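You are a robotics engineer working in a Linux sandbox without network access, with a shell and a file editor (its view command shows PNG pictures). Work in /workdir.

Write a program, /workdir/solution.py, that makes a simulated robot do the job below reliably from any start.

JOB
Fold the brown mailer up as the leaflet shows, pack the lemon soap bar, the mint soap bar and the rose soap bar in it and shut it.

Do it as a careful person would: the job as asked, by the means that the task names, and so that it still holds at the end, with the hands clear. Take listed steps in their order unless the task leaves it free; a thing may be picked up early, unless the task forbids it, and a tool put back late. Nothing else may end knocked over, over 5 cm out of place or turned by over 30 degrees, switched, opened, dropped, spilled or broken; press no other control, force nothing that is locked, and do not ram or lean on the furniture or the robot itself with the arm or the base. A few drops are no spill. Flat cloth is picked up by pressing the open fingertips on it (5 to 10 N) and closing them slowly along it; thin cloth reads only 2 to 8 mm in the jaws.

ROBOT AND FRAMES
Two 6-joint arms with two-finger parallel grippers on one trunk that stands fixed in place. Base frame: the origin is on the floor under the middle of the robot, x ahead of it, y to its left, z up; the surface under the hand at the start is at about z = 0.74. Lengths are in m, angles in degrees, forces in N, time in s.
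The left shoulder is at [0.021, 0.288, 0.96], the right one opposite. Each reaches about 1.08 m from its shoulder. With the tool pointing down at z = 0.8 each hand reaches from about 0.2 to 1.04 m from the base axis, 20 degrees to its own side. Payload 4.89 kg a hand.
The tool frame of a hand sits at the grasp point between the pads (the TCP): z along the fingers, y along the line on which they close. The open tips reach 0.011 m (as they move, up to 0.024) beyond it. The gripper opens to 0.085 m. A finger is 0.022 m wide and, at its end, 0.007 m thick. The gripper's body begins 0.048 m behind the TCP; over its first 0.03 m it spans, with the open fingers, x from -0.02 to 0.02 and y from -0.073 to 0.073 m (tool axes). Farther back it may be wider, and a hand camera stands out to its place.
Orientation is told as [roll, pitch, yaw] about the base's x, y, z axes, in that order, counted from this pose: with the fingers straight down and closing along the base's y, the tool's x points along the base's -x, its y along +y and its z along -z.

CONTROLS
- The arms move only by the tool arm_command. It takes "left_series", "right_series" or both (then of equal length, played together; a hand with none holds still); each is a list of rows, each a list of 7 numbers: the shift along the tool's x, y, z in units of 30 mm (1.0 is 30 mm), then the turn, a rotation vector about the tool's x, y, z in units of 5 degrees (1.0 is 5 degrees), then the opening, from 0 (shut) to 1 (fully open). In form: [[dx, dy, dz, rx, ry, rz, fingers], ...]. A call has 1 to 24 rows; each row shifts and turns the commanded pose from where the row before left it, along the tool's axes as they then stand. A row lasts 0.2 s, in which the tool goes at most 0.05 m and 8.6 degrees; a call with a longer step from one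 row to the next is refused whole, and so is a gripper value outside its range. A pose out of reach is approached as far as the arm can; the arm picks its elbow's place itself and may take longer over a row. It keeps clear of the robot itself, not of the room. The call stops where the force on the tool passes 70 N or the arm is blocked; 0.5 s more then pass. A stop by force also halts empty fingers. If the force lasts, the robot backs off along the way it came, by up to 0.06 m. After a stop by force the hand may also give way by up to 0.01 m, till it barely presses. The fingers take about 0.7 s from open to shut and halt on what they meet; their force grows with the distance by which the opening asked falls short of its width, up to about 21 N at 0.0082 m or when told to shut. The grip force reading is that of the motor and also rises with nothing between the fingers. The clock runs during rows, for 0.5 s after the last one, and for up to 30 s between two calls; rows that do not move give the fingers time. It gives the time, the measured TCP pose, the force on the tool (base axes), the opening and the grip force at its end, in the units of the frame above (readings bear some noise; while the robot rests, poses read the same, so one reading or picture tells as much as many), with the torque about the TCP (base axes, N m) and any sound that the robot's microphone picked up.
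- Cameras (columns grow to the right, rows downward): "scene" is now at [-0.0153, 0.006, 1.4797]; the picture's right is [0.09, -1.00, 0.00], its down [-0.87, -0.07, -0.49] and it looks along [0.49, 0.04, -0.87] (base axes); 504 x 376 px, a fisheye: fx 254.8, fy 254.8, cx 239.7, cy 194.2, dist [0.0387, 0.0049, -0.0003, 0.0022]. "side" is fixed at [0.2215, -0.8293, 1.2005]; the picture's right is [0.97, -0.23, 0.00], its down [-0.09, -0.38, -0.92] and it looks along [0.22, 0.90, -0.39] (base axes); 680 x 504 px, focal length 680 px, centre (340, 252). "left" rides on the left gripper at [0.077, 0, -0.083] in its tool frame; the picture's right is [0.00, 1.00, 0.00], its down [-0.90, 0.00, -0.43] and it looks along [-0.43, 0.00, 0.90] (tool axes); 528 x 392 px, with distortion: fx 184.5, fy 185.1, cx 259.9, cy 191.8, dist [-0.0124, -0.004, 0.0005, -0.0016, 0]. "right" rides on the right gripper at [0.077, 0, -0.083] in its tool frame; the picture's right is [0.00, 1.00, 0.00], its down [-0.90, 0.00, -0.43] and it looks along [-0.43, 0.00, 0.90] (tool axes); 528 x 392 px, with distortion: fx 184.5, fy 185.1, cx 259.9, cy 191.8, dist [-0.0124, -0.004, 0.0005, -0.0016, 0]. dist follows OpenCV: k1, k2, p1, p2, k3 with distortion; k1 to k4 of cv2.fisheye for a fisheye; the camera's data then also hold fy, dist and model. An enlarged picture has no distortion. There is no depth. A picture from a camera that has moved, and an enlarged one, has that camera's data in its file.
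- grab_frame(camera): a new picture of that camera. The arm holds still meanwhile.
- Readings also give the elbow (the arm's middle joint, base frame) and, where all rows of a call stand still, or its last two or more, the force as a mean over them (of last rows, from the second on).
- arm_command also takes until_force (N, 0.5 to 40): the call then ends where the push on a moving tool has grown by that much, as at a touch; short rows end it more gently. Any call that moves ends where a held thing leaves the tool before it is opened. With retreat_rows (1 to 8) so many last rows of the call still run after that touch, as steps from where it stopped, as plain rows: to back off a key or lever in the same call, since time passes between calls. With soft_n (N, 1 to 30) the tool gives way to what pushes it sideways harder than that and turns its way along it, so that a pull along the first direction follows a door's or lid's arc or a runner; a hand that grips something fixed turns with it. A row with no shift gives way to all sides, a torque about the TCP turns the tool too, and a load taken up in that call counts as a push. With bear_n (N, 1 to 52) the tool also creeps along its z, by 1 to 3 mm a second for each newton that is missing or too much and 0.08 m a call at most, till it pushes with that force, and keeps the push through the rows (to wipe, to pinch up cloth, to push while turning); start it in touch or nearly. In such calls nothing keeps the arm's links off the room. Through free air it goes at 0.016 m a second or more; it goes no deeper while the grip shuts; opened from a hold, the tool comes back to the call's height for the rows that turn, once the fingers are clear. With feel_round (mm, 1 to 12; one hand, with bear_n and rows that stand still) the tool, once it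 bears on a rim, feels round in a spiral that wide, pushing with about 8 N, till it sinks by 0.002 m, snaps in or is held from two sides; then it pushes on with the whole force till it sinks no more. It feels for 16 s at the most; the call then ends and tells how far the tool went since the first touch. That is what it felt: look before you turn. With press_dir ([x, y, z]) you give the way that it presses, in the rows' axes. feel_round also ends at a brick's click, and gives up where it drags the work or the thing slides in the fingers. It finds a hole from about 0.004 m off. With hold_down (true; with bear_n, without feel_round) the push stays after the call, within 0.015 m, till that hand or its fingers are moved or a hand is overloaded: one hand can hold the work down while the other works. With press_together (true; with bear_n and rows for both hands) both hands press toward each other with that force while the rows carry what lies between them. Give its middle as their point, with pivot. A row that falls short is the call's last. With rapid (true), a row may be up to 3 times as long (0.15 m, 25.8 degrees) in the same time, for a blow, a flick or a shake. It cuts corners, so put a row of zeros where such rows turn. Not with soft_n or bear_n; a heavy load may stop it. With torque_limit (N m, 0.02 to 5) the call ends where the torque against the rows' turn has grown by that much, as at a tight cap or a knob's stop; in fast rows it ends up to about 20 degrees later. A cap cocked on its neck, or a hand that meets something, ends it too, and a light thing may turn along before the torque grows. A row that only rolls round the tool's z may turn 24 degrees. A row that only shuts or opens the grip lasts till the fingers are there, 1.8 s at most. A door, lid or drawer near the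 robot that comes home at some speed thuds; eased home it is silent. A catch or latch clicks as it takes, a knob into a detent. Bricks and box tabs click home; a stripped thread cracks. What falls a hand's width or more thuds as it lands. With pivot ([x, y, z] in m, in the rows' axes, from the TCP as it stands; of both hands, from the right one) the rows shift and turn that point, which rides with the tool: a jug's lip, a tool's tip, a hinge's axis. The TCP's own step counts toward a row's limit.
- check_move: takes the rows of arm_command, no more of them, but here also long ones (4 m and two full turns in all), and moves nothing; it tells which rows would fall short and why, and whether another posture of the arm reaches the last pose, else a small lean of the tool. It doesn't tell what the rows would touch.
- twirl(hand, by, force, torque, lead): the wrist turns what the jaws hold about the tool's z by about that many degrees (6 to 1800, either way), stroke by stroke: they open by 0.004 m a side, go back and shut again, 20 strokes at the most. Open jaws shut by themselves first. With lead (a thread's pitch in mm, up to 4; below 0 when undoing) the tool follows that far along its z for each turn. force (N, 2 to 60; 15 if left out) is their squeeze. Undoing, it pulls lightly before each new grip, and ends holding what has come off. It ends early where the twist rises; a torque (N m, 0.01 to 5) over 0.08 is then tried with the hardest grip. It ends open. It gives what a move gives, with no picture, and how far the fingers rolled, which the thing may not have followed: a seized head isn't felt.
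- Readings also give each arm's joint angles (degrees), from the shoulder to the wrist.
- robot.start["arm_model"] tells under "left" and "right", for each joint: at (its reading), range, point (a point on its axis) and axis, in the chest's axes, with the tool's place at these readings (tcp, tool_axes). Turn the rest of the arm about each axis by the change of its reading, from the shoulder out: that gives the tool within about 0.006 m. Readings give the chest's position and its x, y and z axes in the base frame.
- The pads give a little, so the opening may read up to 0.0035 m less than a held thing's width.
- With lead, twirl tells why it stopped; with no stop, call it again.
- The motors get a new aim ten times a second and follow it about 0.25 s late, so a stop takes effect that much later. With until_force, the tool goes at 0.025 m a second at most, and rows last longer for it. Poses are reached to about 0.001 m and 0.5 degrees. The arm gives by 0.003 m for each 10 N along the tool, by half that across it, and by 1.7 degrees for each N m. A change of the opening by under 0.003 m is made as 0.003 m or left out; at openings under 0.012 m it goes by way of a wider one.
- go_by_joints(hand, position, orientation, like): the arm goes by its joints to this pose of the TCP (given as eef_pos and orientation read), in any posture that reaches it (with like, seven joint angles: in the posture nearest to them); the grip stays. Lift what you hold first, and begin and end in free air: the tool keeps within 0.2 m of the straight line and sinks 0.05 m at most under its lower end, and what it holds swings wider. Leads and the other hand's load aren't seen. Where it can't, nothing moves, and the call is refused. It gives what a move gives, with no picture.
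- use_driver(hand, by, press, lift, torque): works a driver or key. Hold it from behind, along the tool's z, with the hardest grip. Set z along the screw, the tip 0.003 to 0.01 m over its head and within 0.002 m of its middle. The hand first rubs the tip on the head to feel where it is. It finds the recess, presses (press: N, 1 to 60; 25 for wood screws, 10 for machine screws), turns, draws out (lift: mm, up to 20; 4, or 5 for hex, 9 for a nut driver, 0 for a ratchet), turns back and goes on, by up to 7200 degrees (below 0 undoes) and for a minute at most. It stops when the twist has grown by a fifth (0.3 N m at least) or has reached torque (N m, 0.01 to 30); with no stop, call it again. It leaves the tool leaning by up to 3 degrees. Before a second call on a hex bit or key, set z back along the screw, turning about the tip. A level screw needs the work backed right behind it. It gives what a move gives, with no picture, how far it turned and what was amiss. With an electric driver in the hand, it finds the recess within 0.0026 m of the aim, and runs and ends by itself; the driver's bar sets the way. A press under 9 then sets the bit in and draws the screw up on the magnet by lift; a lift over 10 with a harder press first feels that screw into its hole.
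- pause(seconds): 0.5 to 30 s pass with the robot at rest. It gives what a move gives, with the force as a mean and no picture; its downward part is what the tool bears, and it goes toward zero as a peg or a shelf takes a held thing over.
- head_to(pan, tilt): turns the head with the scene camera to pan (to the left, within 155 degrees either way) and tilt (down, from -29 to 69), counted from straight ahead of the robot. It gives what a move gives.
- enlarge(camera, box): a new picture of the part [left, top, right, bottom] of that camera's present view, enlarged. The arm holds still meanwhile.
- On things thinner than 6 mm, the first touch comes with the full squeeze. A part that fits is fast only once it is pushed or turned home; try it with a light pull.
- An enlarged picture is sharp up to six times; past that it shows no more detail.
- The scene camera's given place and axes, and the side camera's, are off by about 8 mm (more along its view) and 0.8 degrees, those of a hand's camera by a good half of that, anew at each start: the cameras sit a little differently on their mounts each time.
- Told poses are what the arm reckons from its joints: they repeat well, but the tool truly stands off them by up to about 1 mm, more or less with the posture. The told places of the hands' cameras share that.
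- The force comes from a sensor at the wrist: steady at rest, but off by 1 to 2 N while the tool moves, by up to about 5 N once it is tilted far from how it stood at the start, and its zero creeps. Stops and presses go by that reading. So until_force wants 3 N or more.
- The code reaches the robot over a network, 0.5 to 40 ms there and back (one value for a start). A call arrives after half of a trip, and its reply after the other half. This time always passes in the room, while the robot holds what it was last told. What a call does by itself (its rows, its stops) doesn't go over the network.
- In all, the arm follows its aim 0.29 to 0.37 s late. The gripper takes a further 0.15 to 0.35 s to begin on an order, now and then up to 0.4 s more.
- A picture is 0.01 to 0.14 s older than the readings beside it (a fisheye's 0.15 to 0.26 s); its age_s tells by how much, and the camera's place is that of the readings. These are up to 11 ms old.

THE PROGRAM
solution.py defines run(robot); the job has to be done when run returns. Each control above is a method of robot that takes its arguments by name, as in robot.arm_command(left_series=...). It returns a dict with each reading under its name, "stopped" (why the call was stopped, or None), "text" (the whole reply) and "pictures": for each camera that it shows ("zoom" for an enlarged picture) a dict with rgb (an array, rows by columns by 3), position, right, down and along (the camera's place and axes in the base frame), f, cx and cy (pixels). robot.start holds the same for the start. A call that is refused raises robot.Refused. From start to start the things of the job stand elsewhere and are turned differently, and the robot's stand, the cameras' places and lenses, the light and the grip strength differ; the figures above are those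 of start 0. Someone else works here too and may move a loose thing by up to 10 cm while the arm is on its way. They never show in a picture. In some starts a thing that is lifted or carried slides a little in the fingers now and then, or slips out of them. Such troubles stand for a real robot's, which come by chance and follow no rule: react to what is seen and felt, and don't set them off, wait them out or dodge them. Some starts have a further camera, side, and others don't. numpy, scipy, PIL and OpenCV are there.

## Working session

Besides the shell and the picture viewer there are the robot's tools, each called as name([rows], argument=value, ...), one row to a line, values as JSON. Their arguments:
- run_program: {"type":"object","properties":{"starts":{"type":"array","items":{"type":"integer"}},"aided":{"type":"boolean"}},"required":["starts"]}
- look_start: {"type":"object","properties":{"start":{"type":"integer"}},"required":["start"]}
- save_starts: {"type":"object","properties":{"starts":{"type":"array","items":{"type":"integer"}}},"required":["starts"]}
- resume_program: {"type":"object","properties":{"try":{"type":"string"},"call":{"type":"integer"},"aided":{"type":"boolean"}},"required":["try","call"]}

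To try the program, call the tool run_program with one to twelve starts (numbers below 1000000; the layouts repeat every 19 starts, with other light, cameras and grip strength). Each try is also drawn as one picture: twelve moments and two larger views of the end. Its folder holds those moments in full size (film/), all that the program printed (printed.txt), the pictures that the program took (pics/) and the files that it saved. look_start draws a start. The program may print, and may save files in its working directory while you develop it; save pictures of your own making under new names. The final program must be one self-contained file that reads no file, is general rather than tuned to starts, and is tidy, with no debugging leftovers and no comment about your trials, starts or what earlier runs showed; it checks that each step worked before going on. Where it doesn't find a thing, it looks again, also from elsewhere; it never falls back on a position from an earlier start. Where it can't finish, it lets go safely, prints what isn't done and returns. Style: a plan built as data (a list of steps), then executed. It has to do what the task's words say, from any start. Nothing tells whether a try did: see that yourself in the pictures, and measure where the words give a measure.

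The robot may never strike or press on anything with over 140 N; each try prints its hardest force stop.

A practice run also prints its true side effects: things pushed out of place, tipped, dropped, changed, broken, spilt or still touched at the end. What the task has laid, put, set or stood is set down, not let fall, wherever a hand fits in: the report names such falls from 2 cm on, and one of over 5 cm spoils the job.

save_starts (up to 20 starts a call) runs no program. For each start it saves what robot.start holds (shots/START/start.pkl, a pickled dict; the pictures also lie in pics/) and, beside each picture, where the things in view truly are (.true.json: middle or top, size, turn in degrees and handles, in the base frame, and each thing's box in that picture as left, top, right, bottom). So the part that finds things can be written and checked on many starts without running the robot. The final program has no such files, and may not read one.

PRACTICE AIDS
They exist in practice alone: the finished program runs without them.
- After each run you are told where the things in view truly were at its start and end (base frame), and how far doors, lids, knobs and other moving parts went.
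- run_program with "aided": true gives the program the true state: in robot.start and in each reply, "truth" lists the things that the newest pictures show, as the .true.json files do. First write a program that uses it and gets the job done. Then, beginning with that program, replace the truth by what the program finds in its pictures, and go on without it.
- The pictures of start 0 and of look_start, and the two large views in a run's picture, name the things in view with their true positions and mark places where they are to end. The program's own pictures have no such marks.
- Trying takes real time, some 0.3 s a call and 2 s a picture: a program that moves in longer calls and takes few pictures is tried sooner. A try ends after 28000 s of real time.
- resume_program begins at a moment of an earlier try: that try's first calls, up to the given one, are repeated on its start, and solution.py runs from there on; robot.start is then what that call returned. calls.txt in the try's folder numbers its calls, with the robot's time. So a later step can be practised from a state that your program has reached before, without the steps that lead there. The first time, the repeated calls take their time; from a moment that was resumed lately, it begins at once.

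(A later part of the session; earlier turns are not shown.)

```bash
cd /workdir; cat src/f_a_survey* src/f_t_bars* src/f_u_room*
```

```text
# ---------------------------------------------------------------- finding the things

CALIBRATION_VIEWS = [(90, -50, 150, 0, -60), (-60, -20, 150, 0, 0), (40, 40, 150, 0, 60)]
PLATFORM_EDGE = 172
BLANK_MIDDLE = np.array([0., 50.])
BAR_BLOCK = np.array([(-BAR_WIDTH / 2, -BAR_LENGTH / 2, -BAR_HEIGHT), (BAR_WIDTH / 2, BAR_LENGTH / 2, 0)])


def grid_of(*axes):
    return np.stack(np.meshgrid(*axes), -1).reshape(-1, len(axes))


class Clutter:
    """How far each spot of the bench is from anything that stands on it, other than the blank and the bars."""

    CENTRE, HALF, CELL = np.array([450., 0.]), 600, 4

    def __init__(self, picture, blank, bars):
        view, grid = picture.top_view(np.append(self.CENTRE, blank.frame.origin[2]), self.HALF, self.CELL)
        view, pixels, x, y = cv2.GaussianBlur(view, (0, 0), 1), picture.project(grid), grid[..., 0], grid[..., 1]
        red, green, blue = np.moveaxis(view / picture.camera.bench, -1, 0)
        card = picture.camera.card / picture.camera.bench
        bench = (red < (card[0] / card[1]) ** .25 * green) & (blue < 1.25 * green)
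        top = bench & (pick(picture.classes[1], pixels) > .5) & (x > PLATFORM_EDGE + 15)
        self.front_edge = x[top.sum(1) > 70].min()
        ends = (top[abs(x[:, 0] - self.front_edge - 250) < 230].mean(0) < .15) & (y[0] < blank.frame.origin[1] - 150)
        self.right_edge = y[0, ends].max(initial=y.min() + 60)

        beyond = self.right_edge - y
        grey = np.median(view[(abs(beyond - 35) < 15) & (abs(x - self.front_edge - 250) < 180)], axis=0)
        next_bench = (abs(beyond) < 16) | (beyond > 0) & (abs(view / grey - 1).max(-1) < .25) & (abs(unit(view) - unit(grey)).max(-1) < .04)
        things = [*blank.slabs, *[bar.origin + grid_of(*BAR_BLOCK.T) @ bar.R.T for bar in bars.values()]]
        covered = cv2.dilate(silhouette(picture.shape, [picture.project(thing) for thing in things]), np.ones((7, 7)))
        free = bench | next_bench | (pick(np.float32(covered), pixels) > .5) | (x < self.front_edge + 20 + 55 * (beyond > 0))
        free = cv2.medianBlur(np.uint8(free & (x > PLATFORM_EDGE)), 3)
        inside, outside = (cv2.distanceTransform(mask, cv2.DIST_L2, 5) for mask in (free, 1 - free))
        self.room = (inside - outside) * self.CELL

    def distance(self, points):
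        cells = np.clip(np.rint((points[..., :2] - self.CENTRE + self.HALF) / self.CELL), 0, len(self.room) - 1).astype(int)
        return self.room[cells[..., 0], cells[..., 1]]

    def footing(self, points):
        """The same, for what has to stay on this side of the seam between the benches."""
        return np.minimum(self.distance(points), points[..., 1] - self.right_edge)


def see_bars(job):
    """Note where the scene camera shows the bars lying on the bench."""
    centres = [np.array([520, job.frame.origin[1] + y, job.frame.origin[2] + BAR_HEIGHT]) for y in (-210, 210)]
    pictures = [job.zoom(centre, 290) for centre in centres]
    for name in BAR_HUES:
        strength, bar = max((search_bar(picture, name, centre, 270, 2.) for picture, centre in zip(pictures, centres)),
                            key=lambda found: found[0])
        if strength > BAR_SEEN:
            job.bars[name] = bar


def survey(job):
    """Find the blank, feel the bench's height, calibrate the cameras on the blank, and map what else is there."""
    job.park()
    height = job.frame.origin[2] if job.mailer else 740.
    for pan in (0, 20, -20):
        job.robot.head_to(pan=pan, tilt=60)
        job.wide = job.grab('scene')
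        job.mailer = search_mailer(job.wide, Mailer(Frame(*(420 * cos_sin(pan)), height, -90)), 300, 180)
        if job.mailer:
            break
    else:
        raise Trouble('the blank is not in sight')

    above = Frame(*job.frame.point(*BLANK_MIDDLE), -90)
    job.arms.move({1: [above.pose(0, 0, 150), above.pose(0, 0, 35)]})
    if not job.arms.move({1: [above.pose(0, 0, -30)]}, step=2, guard=5):
        raise Trouble('no surface is felt under the hand')
    above.origin[2] = job.arms.measured(1).tip[2] - CARD
    job.mailer = job.mailer.moved(Frame(*job.frame.origin[:2], above.origin[2], job.frame.yaw))
    job.arms.move({1: [above.pose(0, 0, 150)]})

    pictures = []
    for side in HAND:
        for key in CALIBRATION_VIEWS:
            job.arms.move({side: [above.pose(*key, side=side)]})
            pictures.append(job.grab(HAND[side]))
        job.park()
    job.wide = job.grab('scene')
    pictures.append(job.zoom(above.origin, 260))
    for picture in pictures[1::3] + pictures[-1:]:
        picture.learn_colours(job.mailer)
    job.mailer, _ = fit(pictures[-1:], job.mailer)
    job.mailer, share = fit(pictures, job.mailer, cameras=list(job.cameras.values()), reaches=(24, 20, 16, 10, 6, 4, 4))
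    if share < .75:
        raise Trouble('the pictures do not agree on where the blank lies')
    see_bars(job)
    job.clutter = Clutter(job.wide, job.mailer, job.bars)


# ---------------------------------------------------------------- handling the bars

GRIP_HEIGHT, SAFE_HEIGHT = 8, 260
SQUEEZED, LOOSE, OPEN = -8, 5, 17
ARM_BASES = {side: np.array([60., -420 * side]) for side in HAND}
WRIST_LENGTH, LEAST_REACH = 262, 295

# What the jaws span and how the hand leans. Only the packing grasp fits into the mailer with its lid standing.
Grasp = namedtuple('Grasp', 'span lean')
PACKING_GRASP = Grasp(BAR_WIDTH, -10)
OTHER_GRASPS = [Grasp(span, lean) for span in (BAR_WIDTH, BAR_LENGTH) for lean in (-35, 0, 35)]

# `start` is the frame of the grasp on the bench, `stops` are the frames and heights that the bar then passes.
Carry = namedtuple('Carry', 'side grasp start stops')

# The hand and the bar in it as balls: x, y, height over the fingertips, radius, and how far y follows the opening.
HAND_BALLS = np.array([(x, y * sign, height, radius, follows * sign) for sign in (-1, 1) for x, y, height, radius, follows in (
    (-27, 14, 5, 10, 0), (27, 14, 5, 10, 0), (0, 3, 12, 11, .5), (0, 12, 50, 17, .5), (0, 43, 90, 20, .1))]
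                      + [(0, 0, 120, 42, 0), (0, 0, 190, 45, 0), (76, 0, 122, 34, 0), (-34, 0, 122, 30, 0)], float)


def shortfall(distances, wanted):
    """The squares of what the distances lack, summed over the last axis."""
    return (np.maximum(0, wanted - distances) ** 2).sum(-1)


def block_distance(points, R, shift, corners):
    local = (points - shift) @ R
    return np.linalg.norm(np.maximum(0, np.maximum(corners.min(0) - local, local - corners.max(0))), axis=-1)


def grip_pose(grasp, frame, w=GRIP_HEIGHT, gap=SQUEEZED):
    return frame.pose(0, 0, w, min(grasp.span + gap, 85), lean_v=grasp.lean)


def approach(grasp, frame):
    """High over a bar, hovering over it, and with the open jaws round it."""
    around = grip_pose(grasp, frame, gap=OPEN)
    return [at_height(backed(around, 72), frame.origin[2] + SAFE_HEIGHT), backed(around, 72), around]


def way_of(carry):
    return [grip_pose(carry.grasp, frame, w) for frame, w in carry.stops]


def tightness(job, carry):
    """How close the hand comes to the mailer, the other bars, the clutter and its own arm's base."""
    way = approach(carry.grasp, carry.start) + way_of(carry)
    poses = track_along(way[0], way[1:], 20)
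    x, y, height, radii, follows = HAND_BALLS.T
    balls = np.array([pose.tip + np.c_[x, y + follows * pose.width, -height] @ pose.R.T for pose in poses])
    blocks = [(*job.mailer.placings[name], RIMS[name][0]) for name in PANELS] + [(bar.R, bar.origin, BAR_BLOCK) for bar in job.bars.values()]
    gaps = np.min([block_distance(balls, *block) for block in blocks], axis=0) - radii
    low = np.where(balls[..., 2] - radii < job.frame.origin[2] + 100, .3, .03)
    wrists = np.array([backed(pose, WRIST_LENGTH).tip[:2] for pose in poses])
    return (shortfall(gaps, 16).sum() + 30 * shortfall(gaps.min(0), 1)
            + (low * np.maximum(0, 8 + radii - job.clutter.distance(balls)) ** 2).sum()
            + shortfall(np.linalg.norm(wrists - ARM_BASES[carry.side], axis=1), LEAST_REACH))


def best_carry(job, bar, routes, grasps):
    """Of all ways to take a bar, and all `routes` from there, the one with the most room and the least height."""
    side, best = 1 if job.frame.local(bar.origin)[0] > 0 else -1, (np.inf, None)
    for grasp in grasps:
        for yaw in (bar.yaw + 90 * (grasp.span == BAR_LENGTH)) % 180 - np.array([0, 180, 360]):
            start = Frame(*bar.origin[:2], job.frame.origin[2], yaw)
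            for stops in routes(side, grasp, start) if abs(yaw + 90) < 160 else []:
                carry = Carry(side, grasp, start, stops)
                cost = 1500 * (grasp != PACKING_GRASP) + 3 * stops[0][1] + .5 * abs(yaw + 90) + .2 * sum(
                    np.linalg.norm(a.origin - b.origin) + abs(a.yaw - b.yaw) for (a, _), (b, _) in zip(stops, stops[1:]))
                if cost < best[0]:
                    best = min(best, (cost + tightness(job, carry), carry), key=lambda plan: plan[0])
    return best[1]


def bar_in(picture, name, centre, distance):
    strength, bar = search_bar(picture, name, centre, distance, 1. if distance < 130 else 2.)
    return bar if strength > BAR_SEEN else None


def find_bar(job, name):
    """Look for a bar with the scene camera, and then from the hands, all over the bench."""
    job.park()
    see_bars(job)
    for side, u, v in [(side, u, v) for u, v in ((0, 190), (190, 190), (240, 20), (0, 0)) for side in HAND]:
        if name not in job.bars:
            picture = job.view_from(side, (u, v - 30, SAFE_HEIGHT, 0, 0, 0, 0))
            bar = bar_in(picture, name, job.frame.point(side * u, v, BAR_HEIGHT), 200)
            job.bars.update({name: bar} if bar else {})
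    if name not in job.bars:
        raise Trouble(f'the {name} bar is not in sight')


def hover_over(job, name, routes, grasps):
    """Bring a hand over a bar, following it if it has been moved; returns the plan for carrying it."""
    for _ in range(4):
        if name not in job.bars:
            find_bar(job, name)
        believed = job.bars.pop(name)
        first = best_carry(job, believed, routes, grasps)
        high, hovering, _ = approach(first.grasp, first.start)
        job.arms.move({first.side: [at_height(job.arms.aim[first.side], high.tip[2]), high, hovering]})
        bar = bar_in(job.grab(HAND[first.side]), name, believed.origin, 110)
        if bar and np.linalg.norm(bar.origin - believed.origin) < 15:
            carry = best_carry(job, bar, routes, [first.grasp])
            if carry.side == first.side and abs(carry.start.yaw - first.start.yaw) < 20:
                return carry
        job.bars.update({name: bar} if bar else {})
        job.arms.move({first.side: [high, at_height(PARKED[first.side], high.tip[2])]})
    raise Trouble(f'the {name} bar is not where it was seen')


def take_bar(job, name, routes, grasps=(PACKING_GRASP, *OTHER_GRASPS)):
    """Grip a bar and carry it along the best of the routes."""
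    carry = hover_over(job, name, routes, grasps)
    side, around = carry.side, grip_pose(carry.grasp, carry.start, gap=OPEN)
    job.arms.move({side: [backed(around, 45)]})
    if job.arms.move({side: [around]}, guard=6):
        raise Trouble(f'the fingers do not get round the {name} bar')
    job.arms.move({side: [grip_pose(carry.grasp, carry.start, gap=gap) for gap in (10, 2) + (SQUEEZED,) * 4]})
    if abs(job.arms.measured(side).width - carry.grasp.span) > 4:
        raise Trouble(f'the {name} bar is not between the fingers')
    job.arms.move({side: way_of(carry)}, carrying=True)
    return carry


def set_down(job, name, carry):
    """Lay the bar in the hand on the bench at the end of its route."""
    side, grasp, (frame, _) = carry.side, carry.grasp, carry.stops[-1]
    job.arms.move({side: [grip_pose(grasp, frame, 25)]}, carrying=True)
    job.arms.move({side: [grip_pose(grasp, frame, GRIP_HEIGHT - 2)]}, step=3, guard=5, carrying=True)
    high, hovering, around = approach(grasp, frame)
    job.arms.move({side: [job.arms.aim[side]._replace(width=around.width)] * 4 + [hovering, high]})
    job.bars[name] = Frame(*frame.point(0, 0, BAR_HEIGHT), frame.yaw + 90 * (grasp.span == BAR_LENGTH))


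# ---------------------------------------------------------------- making room to work
# A place of the blank is (x, y, yaw).

def both_sides(spots):
    return np.vstack([spots, np.array(spots) * [-1, 1]])


# In the mailer's frame: where the right wrist comes nearest to its arm's base; the room that the hands need beside
# the blank, low down (fingers) and higher up (knuckles and camera); and where a fingertip can press to drag it.
WRIST_SPOTS = np.array([(335, 48), (353, 100), (280, -12), (202, -55), (170, -89), (90, -135), (-20, -179)])
FINGER_SPOTS = both_sides([(245, -12), (255, -12), (165, 80), (175, 40), (10, 290), (135, -110)])
BODY_SPOTS = both_sides([(280, -12), (305, -12), (280, 38), (10, 305)])
FRONT_SPOTS = both_sides([(35, -125)])
DRAG_SPOTS = both_sides([(195, 0), (125, 0), (112, -83), (45, -83), (105, 170), (45, 235)])
CREEP = 1.2  # how much farther the fingertips go than the blank that they drag
BLANK_SPOTS = np.vstack([spots for _, rim, _ in RIMS.values() for spots in (rim[::3, :2], rim[:, :2].mean(0))])


def place_of(frame):
    return np.array([*frame.origin[:2], (frame.yaw + 270) % 360 - 270])


def spots_at(places, spots):
    """Where spots (u, v) of the mailer come to lie for each of many places."""
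    c, s = cos_sin(places[..., 2, None])
    u, v = np.transpose(spots)
    return places[..., None, :2] + np.stack([c * u - s * v, s * u + c * v], -1)


def slide(start, ends, shares):
    """Places on the way from a start to each of the ends; the blank's middle goes straight."""
    places = start + (ends[..., None, :] - start) * shares[:, None]
    first, last = (spots_at(place, [BLANK_MIDDLE])[..., 0, :] for place in (start, ends))
    middles = first + (last - first)[..., None, :] * shares[:, None]
    places[..., :2] += middles - spots_at(places, [BLANK_MIDDLE])[..., 0, :]
    return places


def bar_distance(bar, points):
    return (abs((points - bar.origin[:2]) @ bar.R[:2, :2]) - BAR_BLOCK[1, :2]).max(-1)


def crowding(job, places, needs):
    """How much the clutter and the bars are in the way of (spots, margin). A bar counts less, as it can be moved."""
    needs = [(spots_at(places, spots), margin) for spots, margin in needs]
    cost = sum(3 * shortfall(job.clutter.footing(points), margin) for points, margin in needs)
    for bar in job.bars.values():
        cost = cost + np.minimum(700, sum(3 * shortfall(bar_distance(bar, points), margin) for points, margin in needs))
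    return cost


def awkwardness(job, places):
    """How badly the blank would lie for the work at each place: crowded, at the bench's edge or near an arm's base."""
    cost = crowding(job, places, [(BLANK_SPOTS, 8), (FINGER_SPOTS, 15)])
    cost += .3 * shortfall(job.clutter.distance(spots_at(places, BODY_SPOTS)), 15)
    cost += 10 * shortfall(spots_at(places, FRONT_SPOTS)[..., 0], job.clutter.front_edge + 12)
    for side in HAND:
        reaches = np.linalg.norm(spots_at(places, WRIST_SPOTS * [side, 1]) - ARM_BASES[side], axis=-1)
        cost += shortfall(reaches, LEAST_REACH + 10) + 25 * shortfall(reaches, LEAST_REACH - 3)
    return cost


def next_place(job, slack):
    """Where to drag the blank next, or None if it lies well enough."""
    now = place_of(job.frame)
    places = grid_of(np.arange(320., 601, 10), np.arange(-150., 151, 10), np.arange(-110., -69, 5))
    costs = awkwardness(job, places) + .02 * (((places - now) * [1, 1, 3 * (abs(now[2] + 90) < 45)]) ** 2).sum(1)
    if awkwardness(job, now) < costs.min() + slack:
        return None
    goal = places[np.argmin(costs)]
    stages = np.ceil(abs(goal[2] - now[2]) / 36)
    if stages <= 1:
        return goal
    ends = slide(now, goal, np.array([1 / stages])) + grid_of(np.arange(-80., 81, 8), np.arange(-80., 81, 8), [0])
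    costs = crowding(job, slide(now, ends, np.linspace(.25, 1, 4)), [(BLANK_SPOTS, 8)]).mean(1)
    return ends[np.argmin(costs + .02 * ((ends - ends.mean(0)) ** 2).sum(1))]


def set_aside(job, name, needed):
    """Move a bar to the nearest spot that is clear of the needed points and leaves room to take it again."""
    spots = job.bars[name].origin[:2] + grid_of(np.arange(-240., 241, 12), np.arange(-240., 241, 12))
    gaps = [np.linalg.norm(spots[:, None] - needed, axis=-1).min(1), job.clutter.footing(spots), spots[:, 0] - job.clutter.front_edge]
    gaps += [bar_distance(bar, spots) for other, bar in job.bars.items() if other != name]
    spot = spots[np.argmin(shortfall(np.transpose(gaps), 60) + .01 * ((spots - spots.mean(0)) ** 2).sum(1))]

    def routes(side, grasp, start):
        return [[(start, 36), (Frame(*spot, start.origin[2], start.yaw), 36)]]

    set_down(job, name, take_bar(job, name, routes))
    job.park()


def drag(job, now, end):
    """Slide and turn the flat blank with a fingertip of each hand, on spots far apart and far from the arms' bases."""
    def merit(way):
        reach = np.linalg.norm(way - list(ARM_BASES.values()), axis=-1).min()
        span = way[:, 1] - way[:, 0]
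        return min(reach, 440) + 3 * min(np.linalg.norm(span[0]), 270) + 2 * min(span[:, 1].min(), 110)

    def move(stops, **options):
        return job.arms.move({side: [Frame(*way[i, column], height, yaws[i]).pose(0, 0, w, lean_u=4, side=side) for i, w in stops]
                              for column, side in enumerate(HAND)}, **options)

    places = slide(now, end, np.linspace(0, CREEP, 8))
    way = max((spots_at(places, [right, left]) for right in DRAG_SPOTS for left in DRAG_SPOTS), key=merit)
    height, yaws = job.frame.origin[2], places[:, 2] - places[:, 2].mean() - 90
    move([(0, 150), (0, 40)])
    if move([(0, 12)], guard=7):
        raise Trouble('something lies on the blank')
    move([(0, w) for w in (7, 3, 1, 1)])
    move([(i, 1) for i in range(len(places))], step=5, guard=40)
    job.arms.move({side: [at_height(pose, height + w) for w in (5, 150)] for side, pose in job.arms.aim.items()})
    job.mailer = job.mailer.moved(Frame(*end[:2], height, end[2]))


def make_room(job):
    """Drag the blank, if need be, to where both hands can work all round it, and move bars out of the way."""
    for turn in range(1, 12):
        now, end = place_of(job.frame), next_place(job, min(250 * turn, 750))
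        places = slide(now, now if end is None else end, np.linspace(0, 1, 8))
        swept, fingers = spots_at(places[1:], BLANK_SPOTS).reshape(-1, 2), spots_at(places[-1], FINGER_SPOTS)
        in_the_way = [name for name, bar in job.bars.items()
                      if bar_distance(bar, swept).min() < -3 or end is None and bar_distance(bar, fingers).min() < 11]
        if in_the_way:
            set_aside(job, in_the_way[0], np.vstack([swept, fingers]))
        elif end is None:
            return
        else:
            drag(job, now, end)
            job.park()
        job.look()
        see_bars(job)
    raise Trouble('the blank does not come to lie where there is room')
```

```bash
cd /workdir; cat src/g_fold* src/h_pack*
```

```text
# ---------------------------------------------------------------- walls and ears
# Keys are (u, v, w, width, spin, lean_u, lean_v) for the right hand. Card springs back to about 0.6 of the angle
# that it was held at, so each crease is bent well past its aim and kept there for a while.

CREASING_TIME = 12
HOME_PRESS, HARDEST_PRESS = 28, 53
DOUBLE_WALL = 86.2, 93.2

BESIDE_FRONT = Hold([(40, 40, 150, 0, 0, 25, 15), (-18, 28, 35, 0, 0, 25, 15)], (-18, 28, CARD, 0, 0, 25, 15), 10.7, -4)
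ON_LID = Hold([(150, 70, 120, 0, 0, 15, -5), (20, 132, 40, 0, 0, 28, -14)], (20, 132, CARD, 0, 0, 28, -14), 9.7)
ON_SIDE = Hold([(192, 0, 110, 56, 90, 5, 0), (192, 0, 35, 56, 90, 5, 0)], (192, 0, CARD, 56, 90, 5, 0), 9.7)
ON_BASE = Hold([(110, -20, 170, 0, 37, 8, -4), (43, -10, 92, 0, 37, 14, -7), (30, -4, 40, 0, 37, 14, -7)],
               (21, 1, CARD, 0, 37, 14, -7), 6.7)

BACK_EAR = [(175, 36, 60, 85, 90, 10, -4), (163, 38, 24, 85, 90, 13, -7), (138, 38, 18, 85, 90, 18, -8),
            (139, 22, 25, 46, 90, 19, -9), (136, 9, 32, 32, 90, 15, -14), (127, 6, 36, 20, 90, 10, -21),
            (112, 9, 38, 14, 90, 7, -21), (97, 12, 37, 14, 90, 7, -20), (92, 15, 32, 14, 85, 9, -20),
            (85, 20, 23, 0, 58, 10, -20), (74, 23, 14, 0, 45, 10, -19), (63, 30, 13, 0, 45, 8, -20)]
FRONT_EAR = [(142, -100, 66, 0, 45, 8, 8), (137, -98, 18, 0, 45, 10, 8), (136, -64, 17, 0, 45, 14, 8),
             (130, -48, 16, 0, 45, 16, 8), (119, -35, 16, 0, 45, 18, 8), (104, -26, 15, 0, 45, 20, 9),
             (88, -23, 15, 0, 45, 21, 10), (74, -22, 15, 0, 45, 20, 11), (61, -26, 15, 0, 45, 18, 12)]


def both(name, angle):
    return {part(side, name): angle for side in HAND}


def on_face(angle, along):
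    """A point on the outer face of a panel bent up by an angle: how far out from the crease, and how high."""
    c, s = cos_sin(angle)
    return along * c + CARD / 2 * s, along * s + CARD / 2 * (1 - c)


def in_front(u, out, w, lean):
    """The key that puts the shut fingers' near edge that far out from the front wall's crease."""
    c, s = cos_sin(lean)
    return u, -51.7 - out - 11 * c, w - 11 * s, 0, 0, 0, -lean


def behind(u, out, w, lean, crease=51.7):
    """The same for the creases toward the lid."""
    c, s = cos_sin(lean)
    return u, crease + out + 7 * c, w - 7 * s, 0, 90, 0, lean


def lift_edge(job, side, key, length):
    """Raise the edge of a flat panel by pushing against it, which leaves it bent enough to get under."""
    def go(points):
        job.go(side, [key(out, w + level) for out, w in points])

    level, radius = job.feel_level(side, key(length - 12, CARD)), length - 4
    go([(length + 6, w) for w in (12, 6, 2, 0, -.6)] + [(length + gap, -.6) for gap in (5, 3, 1, -1, -4)])
    go([(radius, w) for w in (.5, 2.5, 5)])
    radius -= np.clip((11 - abs(job.force(side)[1])) / 2.5, -2, 3)
    go([radius * cos_sin(angle) for angle in (6, 13, 21, 29, 36)])
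    go([(radius + 1) * cos_sin(26), (radius + 3) * cos_sin(16), (length + 4, 12), (length + 4, 3.5)])


def fold_front_wall(job):
    length, side = 61.5, -job.nearer_hand(-130)

    def key(out, w, lean=-4):
        return in_front(28, out, w, lean)

    def under(angle):
        c, s = cos_sin(angle)
        return key(length * c + CARD / 2 * s - np.interp(angle, [45, 70], [2, 0]),
                   max(3, length * s - np.interp(angle, [55, 90], [7, 14])))

    over = [key(*on_face(angle, 48), lean) for angle, lean in ((105, 0), (120, 3), (135, 8), (146, 10), (156, 10))]
    job.hold(-side, BESIDE_FRONT)
    job.go(side, [(140, -100, 200, 0, 0, 0, 4), key(length - 12, 100)])
    lift_edge(job, side, key, length)
    job.go(side, [under(angle) for angle in (9, 18, 28, 40, 52, 64, 77, 90)] + over)
    job.arms.wait(CREASING_TIME)
    job.go(side, over[-2::-1] + [key(*on_face(90, 48), 3), key(*on_face(72, 48), 3), key(35, 60, 0), key(40, 110, 0),
                                 (150, -60, 170, 0, 10, 0, 0)])
    job.release(-side, BESIDE_FRONT)


def raise_back(job):
    """Stand the tuck flap up, pinch it and draw lid and back wall up by it."""
    length, crease, side = 57, 214.2, job.nearer_hand(270)

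    def key(out, w):
        return behind(-10, out, w, -8, crease)

    def far_pad(out, w, width):
        return -10, crease + out - width / 2, w, width, 90, 0, 0

    def pull(angle, width=0):
        out, w = 162.5 * cos_sin(angle)
        return -10, 51.7 + out, w + 33, width, 90, 0, 0

    edge = {angle: length * cos_sin(angle) for angle in (10, 20, 32, 45, 58, 70, 78)}
    job.hold(-side, ON_LID)
    job.go(side, [(170, 150, 130, 0, 70, 0, 0), (110, 260, 110, 0, 90, 0, -8), key(length - 12, 70)])
    lift_edge(job, side, key, length)
    job.go(side, [key(length + 4, 30)] + [far_pad(length + 5, 36, 70)] * 2 + [far_pad(length + 5, 12, 70), far_pad(length + 4, 4.5, 70)]
           + [far_pad(edge[angle][0] - 1, max(4.5, edge[angle][1] - 7), 70) for angle in (10, 20, 32, 45, 58)]
           + [far_pad(edge[70][0], 42, 50), far_pad(edge[78][0], 36, 25)] + [far_pad(0, 33, 0)] * 3)
    if not 1.2 < job.arms.measured(side).width < 8:
        raise Trouble('the tuck flap is not between the fingers')
    job.release(-side, ON_LID)
    job.hold(-side, ON_SIDE, look=False)
    job.go(side, [pull(angle) for angle in (3, *range(10, 131, 10), 136)])
    job.arms.wait(4)
    job.go(side, [pull(angle) for angle in (125, 115, 105, 95, 85, 77)] + [pull(77, 30)] * 3
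           + [raised(pull(77, 30), 60), (200, 60, 260, 0, 30, 0, 0)])
    job.release(-side, ON_SIDE)


def crease_back_wall(job):
    side = job.nearer_hand(270)
    over = [behind(-10, *on_face(angle, 48), lean)
            for angle, lean in ((66, 38), (80, 36), (92, 32), (106, 24), (122, 15), (136, 8), (146, 5), (157, 5))]
    job.hold(-side, ON_SIDE)
    job.go(side, [(210, 100, 250, 0, 60, 0, 0), (60, 175, 240, 0, 90, 0, 0), (-10, 180, 150, 0, 90, 0, 15),
                  (-10, 140, 60, 0, 90, 0, 25)] + over[:2])
    job.go(side, over[2:])
    job.arms.wait(CREASING_TIME)
    job.go(side, over[-2:0:-1] + [(-10, 125, 60, 0, 90, 0, 20), (10, 150, 80, 0, 90, 0, 5), (200, 150, 110, 0, 90, 0, 0),
                                  (230, 100, 200, 0, 60, 0, 0)])
    job.release(-side, ON_SIDE)


def fold_back_ear(job, side):
    job.hold(-side, ON_BASE)
    job.go(side, [(215, 20, 130, 40, 70, 0, 0)] + BACK_EAR[:3])
    job.go(side, BACK_EAR[3:5], step=8)
    job.go(side, BACK_EAR[5:9], step=10)
    job.go(side, BACK_EAR[9:])
    job.arms.wait(CREASING_TIME)
    job.go(side, [BACK_EAR[-2], (88, 21, 14, 0, 45, 14, -17), (102, 20, 16, 0, 48, 14, -16), (122, 8, 20, 0, 45, 12, -12),
                  (155, -10, 40, 0, 45, 8, -4), (175, -25, 80, 0, 45, 6, 2), (230, -25, 150, 0, 30, 0, 0)])
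    job.release(-side, ON_BASE)


def fold_front_ear(job, side):
    job.hold(-side, ON_BASE)
    job.go(side, [(190, -85, 130, 0, 45, 5, 8)] + FRONT_EAR[:7])
    job.go(side, FRONT_EAR[7:])
    job.arms.wait(CREASING_TIME)
    job.go(side, FRONT_EAR[-2:-5:-1] + [(125, -15, 20, 0, 45, 16, 4), (155, -10, 50, 0, 30, 10, 0), (200, -20, 150, 0, 0, 5, 0)])
    job.release(-side, ON_BASE)


def square_walls(job):
    """Push the front and back walls upright again: folding the ears leans them out."""
    side = job.nearer_hand(270)
    job.hold(-side, ON_BASE)
    job.go(side, [(150, -100, 130, 0, 0, 0, 0), in_front(60, 40, 90, 0), in_front(60, 40, 50, 0)]
           + [in_front(60, *on_face(angle, 52), 6) for angle in (70, 80, 88, 93)])
    job.go(side, [in_front(60, *on_face(80, 52), 6), in_front(60, 25, 55, 0), in_front(60, 25, 100, 0), (190, -40, 120, 0, 45, 0, 0)])
    job.go(side, [(205, 40, 110, 0, 90, 0, 0), (205, 190, 110, 0, 90, 0, 10), (100, 200, 75, 0, 90, 0, 25), (40, 170, 60, 0, 90, 0, 35)]
           + [behind(40, *on_face(angle, 54), lean) for angle, lean in ((52, 44), (65, 40), (78, 34), (87, 32), (93, 32))])
    job.go(side, [behind(40, *on_face(80, 54), 32), (40, 125, 60, 0, 90, 0, 20), (60, 150, 80, 0, 90, 0, 5),
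                  (205, 150, 110, 0, 90, 0, 0), (230, 100, 200, 0, 60, 0, 0)])
    job.release(-side, ON_BASE)


def raise_side_wall(job, side):
    """Curl the far edge of the side up, then carry it over until the outer wall stands."""
    def go(points, lean):
        job.go(side, [(u + 7, -12, w + level, 0, 0, lean, 0) for u, w in points])

    job.go(side, [(217, -12, 130, 0, 0, -6, 0)])
    level = job.feel_level(side, (217, -12, CARD + .7, 0, 0, -6, 0))
    go([(233.5, 12), (233.5, 6), (233.5, 2.5), (233, .7), (232, .1), (230.5, .1), (227.5, .1), (225.5, .1), (224, .1)], -6)
    go([(224, 1.5), (224, 3), (223.6, 6), (222.2, 12), (219, 22), (213, 33), (205, 44), (197, 52), (187, 59)], -6)
    go([(202, 48), (215, 38), (228, 28), (236, 20)], -6)
    go([(236, 4)], 8)
    job.go(side, [(u + 7, -12, w, 0, 0, np.interp(u, [88, 110, 133, 154], [0, 4, 4, 8]), 0) for u, w in (
        (223, 5), (217, 12), (210, 21), (200, 33), (187, 48), (172, 63), (154, 76), (133, 86), (110, 92), (88, 95), (66, 96), (47, 92))])


def astride(inner, outer, w, tilt=1.):
    """The key that has one pad at u = inner and the other at u = outer."""
    return (inner + outer) / 2, 33 * tilt - 12, w, outer - inner, 0, 0, -36 * tilt


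def press_tab_home(job, side):
    """Squeeze the inner wall against the outer one and press both down; returns whether the tab clicks."""
    clicks = job.arms.clicks
    job.go(side, [astride(75, 97, 29), astride(78, 97, 27)] + [astride(82, 97, 25)] * 2 + [astride(*DOUBLE_WALL, 24)] * 3)
    for w in range(12, -13, -4):
        enough = HOME_PRESS if job.arms.clicks > clicks else HARDEST_PRESS
        job.go(side, [astride(*DOUBLE_WALL, w)] * 2, step=3)
        if job.force(side)[2] > enough:
            break
    job.go(side, [astride(*DOUBLE_WALL, 14)])
    return job.arms.clicks > clicks


def roll_side_wall(job, side):
    """With the jaws astride of the side, roll the inner wall in and lock it."""
    job.go(side, [astride(*key) for key in ((54, 75, 92, 0), (54, 95, 92, 0), (54, 112, 92, 0), (54, 112, 92, 0), (49, 110, 78, .2),
                                            (48, 108, 66, .4), (50, 104, 56, .6), (53, 98, 48, .8))], step=10)
    job.go(side, [astride(62, 97, 39), astride(70, 97, 33)], step=10)
    # The box must be free to line itself up between the jaws.
    job.go(-side, [raised(ON_BASE.spot, 7)])
    for _ in range(ATTEMPTS):
        if press_tab_home(job, side):
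            break
        job.go(side, [astride(79, 97, 16)] * 3 + [astride(72, 97, 31)] * 2, step=10)
    else:
        job.go(-side, [raised(ON_BASE.spot, -ON_BASE.depth)], step=4)
    job.go(side, [astride(79, 100, 16)] * 3
           + [astride(79, 100, 50, .6), astride(79, 100, 90, 0), (110, -12, 130, 20, 0, 0, 0), (200, -20, 180, 0, 0, 0, 0)])


def fold_side(job, side):
    job.hold(-side, ON_BASE)
    raise_side_wall(job, side)
    roll_side_wall(job, side)
    job.release(-side, ON_BASE)


# ---------------------------------------------------------------- packing

OVER_WALLS = 86


def routes_to_mailer(job, side, grasp, start):
    """Ways round the standing lid to the mailer's side."""
    def at(u, v, yaw):
        return Frame(*job.frame.point(side * u, v), yaw)

    u, v, _ = job.frame.local(start.origin)
    square = place_of(job.frame)[2]
    for lane, w, yaw in grid_of([abs(u), 180, 220, 260], [36, OVER_WALLS, SAFE_HEIGHT], [start.yaw, square, square - 80, square + 80]):
        if max(abs(yaw - start.yaw), abs(yaw - square)) < 140:
            stops = [(start, w), (at(lane, v, yaw), w), (at(np.clip(lane, 180, 260), min(v, -25), yaw), w)]
            if grasp == PACKING_GRASP:
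                yield stops + [(at(165, -15, square), max(w, OVER_WALLS))]
            else:
                yield stops + [(at(195, -25, yaw), w), (at(195, -25, yaw), 25)]


def pack_bar(job, name, slot):
    """Lay a bar in the left (-1), middle (0) or right (1) third of the mailer."""
    def inside(u, w, width):
        return job.frame.pose(u, 4, w, width, lean_v=PACKING_GRASP.lean)

    routes = partial(routes_to_mailer, job)
    carry = take_bar(job, name, routes)
    if carry.grasp != PACKING_GRASP:
        set_down(job, name, carry)
        carry = take_bar(job, name, routes, [PACKING_GRASP])

    # The hand is too wide to reach the outer places: those bars are set down near the middle and pushed across.
    side, u, squeezed, loose = carry.side, 26 * slot, BAR_WIDTH + SQUEEZED, BAR_WIDTH + LOOSE
    job.look()
    job.arms.move({side: [inside(u, OVER_WALLS, squeezed)]}, carrying=True)
    job.arms.move({side: [inside(u, 8.5 if slot else 14, squeezed)]}, guard=5, carrying=True)
    w = job.frame.local(job.arms.measured(side).tip)[2]
    if w > 22:
        beside = Frame(*job.frame.point(195 * side, -25), job.frame.yaw)
        job.arms.move({side: [inside(u, 100, squeezed), grip_pose(PACKING_GRASP, beside, 100)]}, carrying=True)
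        set_down(job, name, carry._replace(stops=[(beside, 100)]))
        raise Trouble(f'the {name} bar does not go down into the mailer')
    job.arms.move({side: [inside(u, w, loose)] * 4 + [inside(u, 34, loose)]})
    if slot:
        job.arms.move({side: [inside(10 * slot, 34, 25)] + [inside(-10 * slot, 34, 0)] * 2
                       + [inside(u * slot, 12.5, 0) for u in (-10, -2, 6, 14, 19, 22)] + [inside(16 * slot, 14, 0), inside(16 * slot, 40, 0)]})
    job.arms.move({side: [inside(10 * side, 110, 30)]})
    picture = job.grab(HAND[side])
    job.go(side, [(200, -30, 200, 0)])
    bar = bar_in(picture, name, job.frame.point(0, 0, CARD + BAR_HEIGHT), 80)
    if not bar or abs(job.frame.local(bar.origin)[0] - 52 * slot) > 12:
        raise Trouble(f'the {name} bar does not lie in its place')
```

```bash
cd /workdir; cat src/i_shut* src/j_plan*; cat dev/shim.py
```

```text
# ---------------------------------------------------------------- wings, tuck flap and lid

ON_WALL = Hold([(180, -40, 170, 0, 45, 8, 0), (112, -22, 110, 0, 90, 15, 0), (102, -22, 88, 0, 90, 15, 0)],
               (97, -22, 65.5, 0, 90, 15, 0), 13)
LID_HINGE, LID_LENGTH = np.array([52.7, 64.15]), 99.7


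def pad_offset(angle):
    """How far behind a bent panel a fingertip must aim for its pad to touch it."""
    return np.interp(angle, [0, 45, 80, 100], [12.5, 8, 7, 0])


def fold_wing(job, side):
    """One finger sweeps the wing round while the other backs the lid."""
    def key(angle, along=38, backing=None):
        c, s = cos_sin(angle)
        u, v = 87.8 + along * c + CARD / 2 * s, 53 - along * s + CARD / 2 * c + pad_offset(angle)
        width = 47 if backing is None else backing - v
        return u, v + width / 2, 108, width, -90, 60, 0

    u, v, *rest = key(0)
    job.hold(-side, ON_WALL)
    job.go(side, [(200, 0, 190, 47, 0, 10, 0), (190, 60, 190, 47, -90, 30, 0), (160, v + 12, 135, 47, -90, 44, 0), (u, v + 10, *rest)])
    for keys in ([key(angle) for angle in (0, 15, 30, 45, 60, 75, 90, 100)], [key(112, 40, 58), key(124, 40, 56)],
                 [key(135, 40, 55)] + [key(150, 40, 55)] * 3):
        job.go(side, keys, step=10)
    job.arms.wait(CREASING_TIME)
    job.go(side, [key(130, 40, 57), key(112, 40, 59), key(100), key(85), key(70), (150, 50, 125, 47, -90, 44, 0),
                  (190, 40, 190, 30, -60, 25, 0), (200, -20, 180, 0, 0, 10, 0)])
    job.release(-side, ON_WALL)


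def along_lid(start, angle, distance, out=0.):
    """From a point (v, w), a distance along a panel tipped forward by an angle, and `out` from its outer face's side."""
    c, s = cos_sin(angle)
    return start + distance * np.array([-s, c]) + out * np.array([c, s])


def on_flap(lid, flap, along, out=0.):
    return along_lid(along_lid(LID_HINGE, lid, LID_LENGTH), lid + flap, along, out)


def crease_flap(job, side):
    def clamp(lid, flap, width, along=20):
        return -20, *on_flap(lid, flap, along), width, 90, 0, -(lid + flap)

    job.hold(-side, ON_WALL)
    job.go(side, [(190, 0, 230, 45, 60, 0, 0), (120, 50, 250, 45, 90, 0, 0), clamp(0, 0, 45, 85), clamp(0, 0, 45, 40),
                  clamp(0, 0, 40), clamp(0, 0, 15)] + [clamp(0, 0, 0)] * 3)
    if not 1.2 < job.arms.measured(side).width < 8:
        raise Trouble('the tuck flap is not between the fingers')
    job.go(side, [clamp(*angles, 0) for angles in ((-3, 12), (-6, 25), (-9, 38), (-13, 52), (-17, 66), (-21, 79))], step=14)
    job.arms.wait(10)
    job.go(side, [clamp(*angles, 0) for angles in ((-14, 68), (-7, 56), (-2, 45))], step=14)
    job.go(side, [clamp(-2, 45, 30)] * 3 + [clamp(-2, 45, 30, 80), (160, 0, 260, 20, 60, 0, -15)])
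    job.release(-side, ON_WALL)


def shut_lid(job, side):
    """With the jaws astride of the lid's front corner, hold the flap in and bring the lid down; then press it home."""
    def corner(lid, flap, along, lean=0., gap=0., width=None):
        across = cos_sin(lean)
        front = on_flap(lid, flap, along, CARD / 2) + across * pad_offset(lid + flap - lean)
        width = width or ((on_flap(lid, flap, 0) - front) @ cos_sin(lid) + CARD / 2) / (across @ cos_sin(lid)) + gap
        return 15, *(front + across * width / 2), width, 90, 0, -lean

    def press(lid, width=56, lean=14, depth=0):
        return 15, *(along_lid(LID_HINGE, lid, 70, CARD / 2 - depth) - cos_sin(lean) * width / 2), width, 90, 0, -lean

    def closing(lid):
        return corner(lid, 119, np.interp(lid, [9, 65], [42, 30]), .3 * lid)

    job.hold(-side, ON_WALL)
    first = corner(-8, 35, 48, width=56)
    job.go(side, [(170, 0, 262, 45, 60, 0, 0), (15, first[1], 262, 56, 90, 0, 0), first])
    job.go(side, [corner(*angles, 48, width=56) for angles in ((-2, 45), (4, 54), (8, 63), (10, 75), (10, 83), (10, 90))], step=10)
    job.go(side, [corner(9, 101, 45, gap=3), corner(9, 112, 42, 3), corner(9, 119, 42, 3)], step=6)
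    job.go(side, [closing(lid) for lid in (15, 21, 28, 35, 42, 49, 55)], step=10)
    job.go(side, [closing(lid) for lid in (58, 60, 63, 65)] + [corner(69, 114, 25, 20), corner(73, 109, 21, 20, gap=2)], step=4)
    job.go(side, [press(lid, width, lean) for lid, width, lean in np.linspace((76, 41, 18), (81, 56, 14), 6) for _ in range(2)], step=3)
    job.go(side, [press(85), press(90)] + [press(90, depth=3)] * 3, step=6)
    job.arms.wait(1 if job.force(side)[2] > 9 else CREASING_TIME)
    job.go(side, [press(88), press(80), press(60)], step=10)
    job.go(side, [(60, -40, 200, 56, 70, 0, 0), (200, -30, 200, 20, 20, 0, 0)])
    job.release(-side, ON_WALL)


# ---------------------------------------------------------------- the plan

# `creases` are the angles that the step leaves, its aim first; `views` are hand pictures that help to check them.
Step = namedtuple('Step', 'name action arguments creases views', defaults=((), None, ()))


def build_plan():
    over_front_ear = (130, 90, 170, 0, 0, 0, 0)
    beside_box = (200, 0, 130, 0, 90, 0, 0)
    plan = [
        Step('find the blank and the bars', survey),
        Step('make room round the blank', make_room),
        Step('fold the front wall up', fold_front_wall, (), {FRONT: 88, **both('front ear', -18)}),
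        Step('raise the back wall and the lid', raise_back, (), {BACK: 76, LID: 3}),
        Step('crease the back wall', crease_back_wall, (), {BACK: 88, LID: 1, **both('back ear', -12)}),
    ]
    for side in (-1, 1):
        plan += [
            Step(f'fold the {HAND[side]} back ear in', fold_back_ear, (side,), {part(side, 'back ear'): 87, BACK: 82}),
            Step(f'fold the {HAND[side]} front ear in', fold_front_ear, (side,), {part(side, 'front ear'): 97, FRONT: 79},
                 [(side, over_front_ear)]),
        ]
    plan.append(Step('square the front and back walls', square_walls, (), {BACK: 89, FRONT: 89}))
    for side in (1, -1):
        creases = {part(side, name): 90 for name in ('outer wall', 'wall top', 'inner wall', 'front ear', 'back ear')}
        plan.append(Step(f'fold the {HAND[side]} side wall up and roll it in', fold_side, (side,), creases))
    for name, slot in (('lemon', -1), ('mint', 1), ('rose', 0)):
        plan.append(Step(f'pack the {name} soap bar', pack_bar, (name, slot)))
    for side in (1, -1):
        plan.append(Step(f'fold the {HAND[side]} lid wing in', fold_wing, (side,), {part(side, 'lid wing'): 88}))
    return plan + [
        Step('crease the tuck flap', crease_flap, (-1,), {FLAP: 37}),
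        Step('shut the lid', shut_lid, (-1,), {LID: 90, FLAP: 90}, [(-1, beside_box)]),
    ]


def recover(job):
    """After trouble: get the hands clear and see where the mailer and the bars are now."""
    for action in [Job.withdraw] * bool(job.mailer) + [Job.look, see_bars] * bool(job.clutter):
        try:
            action(job)
        except (Trouble, job.robot.Refused) as trouble:
            print(f'Trouble while recovering: {trouble}')


def carry_out(job, step):
    """Do a step and check it, trying again where it fails; returns whether it is done."""
    for _ in range(ATTEMPTS):
        try:
            step.action(job, *step.arguments)
            job.park()
            if step.creases:
                job.confirm(step.creases, step.views)
            return True
        except (Trouble, job.robot.Refused) as trouble:
            print(f'Trouble while trying to {step.name}: {trouble}')
            recover(job)
    return False


def run(robot):
    job, plan = Job(robot), build_plan()
    for index, step in enumerate(plan):
        if not carry_out(job, step):
            print('Not done: ' + '; '.join(step.name for step in plan[index:]) + '.')
            return
    print('The mailer is folded, packed and shut.')


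# ================================================================ DEBUG SHIM
import pickle, time, traceback, builtins
np.set_printoptions(precision=1, suppress=True, linewidth=200)
_log = open('log.txt', 'w')
def log(*a): _log.write(' '.join(str(x) for x in a) + '\n'); _log.flush()
def print(*a): builtins.print(*a); log('!!', *a)
PIV = {'left outer wall': (-93, 0), 'right outer wall': (93, 0), 'back wall': (0, 51.7), 'front wall': (0, -51.7)}
CEN = {'left lid wing': (-105.5, 164.2), 'right lid wing': (105.5, 164.2), 'left back ear': (-112.7, 81.5), 'right back ear': (112.7, 81.5), 'left front ear': (-112.7, -81.5), 'right front ear': (112.7, -81.5),
       'left inner wall': (-193.8, 0), 'right inner wall': (193.8, 0), 'left wall top': (-159.7, 0), 'right wall top': (159.7, 0), 'left outer wall': (-124.7, 0), 'right outer wall': (124.7, 0), 'tuck flap': (0, 242.3), 'lid': (0, 164.4), 'back wall': (0, 83.2), 'front wall': (0, -82.5)}
def true_frame(rep):
    A, B = [], []; yaw0 = None
    for t in rep.get('truth') or []:
        n = t['name'][13:]
        if t['name'] == 'brown mailer': A.append((0, 0)); B.append(t['centre'][:2]); yaw0 = t['yaw']
        if t['name'].startswith('brown mailer '):
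            if n in PIV: A.append(PIV[n]); B.append(t['pivot'][:2])
            if n in CEN and t['centre'][2] < .7425: A.append(CEN[n]); B.append(t['centre'][:2])
    if yaw0 is None: return None
    A = np.array(A, float); B = np.array(B) * 1000; a, b_ = A - A.mean(0), B - B.mean(0)
    yaw = np.degrees(np.arctan2((a[:, 0] * b_[:, 1] - a[:, 1] * b_[:, 0]).sum(), (a * b_).sum())) if len(A) > 2 else yaw0
    o = B.mean(0) - rot('z', yaw)[:2, :2] @ A.mean(0)
    return Frame(o[0], o[1], 740, yaw)
_seen, G = {}, {'job': None, 'n': 0, 'rep': {}, 'step': ''}
def off(M, T): d = M.local(T.origin); return np.array([d[0], d[1], (T.yaw - M.yaw + 180) % 360 - 180])
def angles(rep):
    out = []; job = G['job']; T = true_frame(rep)
    if T and job.mailer:
        v = off(job.frame, T)
        if 'M' not in _seen or np.abs((v - _seen['M']) * [1, 1, 2]).max() > .9: out.append('M%.1f,%.1f/%.1f' % tuple(v)); _seen['M'] = v
    for t in rep.get('truth') or []:
        if 'now' in t and 'mailer' in t['name']:
            k = ''.join(w[0] for w in t['name'].split()[2:]).upper()
            if abs(t['now'] - _seen.get(k, 0)) > 1.9: out.append(k + '=%.0f' % t['now']); _seen[k] = t['now']
        if t['name'].endswith('soap bar') and 'goal' not in t['name'] and job.mailer:
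            v = np.r_[np.array(t['centre']) * 1000, t['yaw']]; k = t['name'][:4]
            if k not in _seen or np.abs(v - _seen[k]).max() > 2.5:
                _seen[k] = v; out.append('%s(%.0f,%.0f,%.0f/%.0f%s)' % (k, *job.frame.local(v[:3]), (v[3] - job.frame.yaw + 90) % 180 - 90, '/t%s' % t['tilt'] if t.get('tilt') else ''))
        if 'mailer' not in t['name'] and 'soap bar' not in t['name'] and 'centre' in t:
            v = np.array(t['centre']) * 1000; K = _seen.setdefault('_' + t['name'], [])
            d = [np.abs(v - w).max() for w in K]
            if not d or min(d) > 1.6:
                if d and min(d) < 30: out.append('MOVED %s %s' % (t['name'], v))
                K.append(v)
    return ' '.join(sorted(out))
class Spy:
    def __init__(s, robot): s._r = robot; s.start = robot.start; s.Refused = robot.Refused
    def __getattr__(s, name):
        def call(**k):
            r = getattr(s._r, name)(**k); G['n'] += 1; G['rep'] = r
            if name in ('enlarge', 'grab_frame'):
                p = dict(r['pictures']['zoom' if name == 'enlarge' else k['camera']]); job = G['job']
                p.update(camera=k['camera'], tag=G['step'], truth=r.get('truth'), cams={n: dict(vars(c)) for n, c in job.cameras.items()},
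                         mailer=job.mailer and (*job.frame.origin, job.frame.yaw, job.mailer.angles))
                pickle.dump(p, open('v%03d.pkl' % G['n'], 'wb'))
            if r.get('stopped'): log('   (%d %s)' % (G['n'], r['stopped'][:75]))
            for l in r['text'].split('\n'):
                if 'heard' in l or 'out of reach' in l: log('   (%d %s)' % (G['n'], l[:120]))
            return r
        return call
def wrap(cls, name, after):
    f = getattr(cls, name) if cls else globals()[name]
    def g(*a, **k):
        t = time.process_time(); r = f(*a, **k); G['dt'] = time.process_time() - t; after(r, *a, **k); return r
    setattr(cls, name, g) if cls else globals().__setitem__(name, g)
def _moved(r, arms, ways, **k):
    job = G['job']; s = ' %d' % G['n']
    if not job.mailer: return
    for side in ways:
        p = arms.measured(side)
        s += ' %s %.1f,%.1f,%.1f F %.0f,%.0f,%.0f' % (HAND[side][0], *job.frame.local(p.tip), *job.force(side)) + (' w%.1f' % p.width if p.width > 1 else '')
    a = angles(arms.reply)
    if a or r or any(np.abs(job.force(side)).max() > 3.5 or job.frame.local(arms.aim[side].tip)[2] < 100 for side in ways): log(s, '|', a)
wrap(Arms, 'move', _moved)
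def _fit(r, pictures, mailer, loose=(), **k):
    T = true_frame(G['rep'])
    log('  fit %d share %.2f at %s' % (G['n'], r[1], place_of(r[0].frame)), 'err %s' % off(r[0].frame, T) if T else '', ' '.join('%s%.0f' % (''.join(w[0] for w in n.split()), r[0].angles[n]) for n in loose), '%.1fs' % G['dt'])
wrap(None, 'fit', _fit)
wrap(None, 'gauge', lambda r, p, m, name: log('  gauge', name, r, angles(G['rep'])))
def _bar(r, picture, name, centre, distance, cell):
    T = [t for t in G['rep'].get('truth') or [] if t['name'] == name + ' soap bar']
    if r[0] > .1 or distance < 130: log('  bar %d %s %.2f at %s' % (G['n'], name, r[0], np.r_[G['job'].frame.local(r[1].origin)[:2], (r[1].yaw - G['job'].frame.yaw + 90) % 180 - 90]), 'err %s' % np.r_[r[1].origin[:2] - np.array(T[0]['centre'][:2]) * 1000, (r[1].yaw - T[0]['yaw'] + 90) % 180 - 90] if T else '')
wrap(None, 'search_bar', _bar)
wrap(None, 'next_place', lambda r, job, slack: log('  next', r, 'cost now %.0f' % awkwardness(job, place_of(job.frame)), 'z %.1f edge %.0f' % (job.frame.origin[2], job.clutter.front_edge)))
wrap(None, 'best_carry', lambda r, job, bar, routes, grasps: log('  carry', r.side, tuple(r.grasp), 'yaw %.0f' % r.start.yaw, [[*map(int, job.frame.local(f.origin)[:2]), int(w), int(f.yaw)] for f, w in r.stops], 'tight %.0f' % tightness(job, r), '%.1fs' % G['dt']))
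wrap(Job, 'feel_level', lambda r, *a: log('  level %.1f' % r))
def state(job):
    F = lambda f: (*map(float, f.origin), float(f.yaw))
    return dict(mailer=(F(job.frame), job.mailer.angles), cams={n: dict(vars(c)) for n, c in job.cameras.items()}, bars={n: F(b) for n, b in job.bars.items()},
                edge=job.clutter.front_edge, redge=job.clutter.right_edge, room=np.int8(np.clip(job.clutter.room, -120, 120)), aim={s: tuple(p) for s, p in job.arms.aim.items()},
                extra={k: v for k, v in vars(job).items() if k not in ('robot', 'arms', 'cameras', 'wide', 'mailer', 'clutter', 'bars')})
def restore(job, S):
    job.mailer = Mailer(Frame(*S['mailer'][0]), S['mailer'][1]); job.bars = {n: Frame(*b) for n, b in S['bars'].items()}
    for n, c in S['cams'].items(): vars(job.cameras[n]).update(c)
    job.clutter = Clutter.__new__(Clutter); job.clutter.room = np.float32(S['room']); job.clutter.front_edge = S.get('edge', 200); job.clutter.right_edge = S.get('redge', -600); job.arms.aim = {s: Pose(*p) for s, p in S['aim'].items()}
    vars(job).update(S.get('extra', {})); job.wide = job.grab('scene')
def run(robot):
    job = G['job'] = Job(Spy(robot)); plan = build_plan(); first = 0
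    if RESUME:
        import zlib, base64
        S = pickle.loads(zlib.decompress(base64.b64decode(RESUME))); first, G['n'] = S['index'], S['n']; restore(job, S)
    try:
        if 'before' in globals(): before(job)
        for index, step in list(enumerate(plan))[first:LAST]:
            G['step'] = step.name; log('== %d %s (call %d, %.0f s)' % (index, step.name, G['n'], job.arms.reply['clock']))
            if job.clutter: pickle.dump({**state(job), 'index': index, 'n': G['n']}, open('s%02d.pkl' % index, 'wb'))
            if not carry_out(job, step): print('Not done: ' + step.name); break
        if 'after' in globals(): after(job)
    except Exception: log(traceback.format_exc()); raise
    log('ALL', ' '.join('%s=%.0f' % (k, v) for k, v in sorted(_seen.items()) if k.isupper() and k != 'M' and abs(v) > .9)); log('END', job.arms.reply['clock'])
```

```bash
cd /workdir; dev/build
```

```text
(no output)
```

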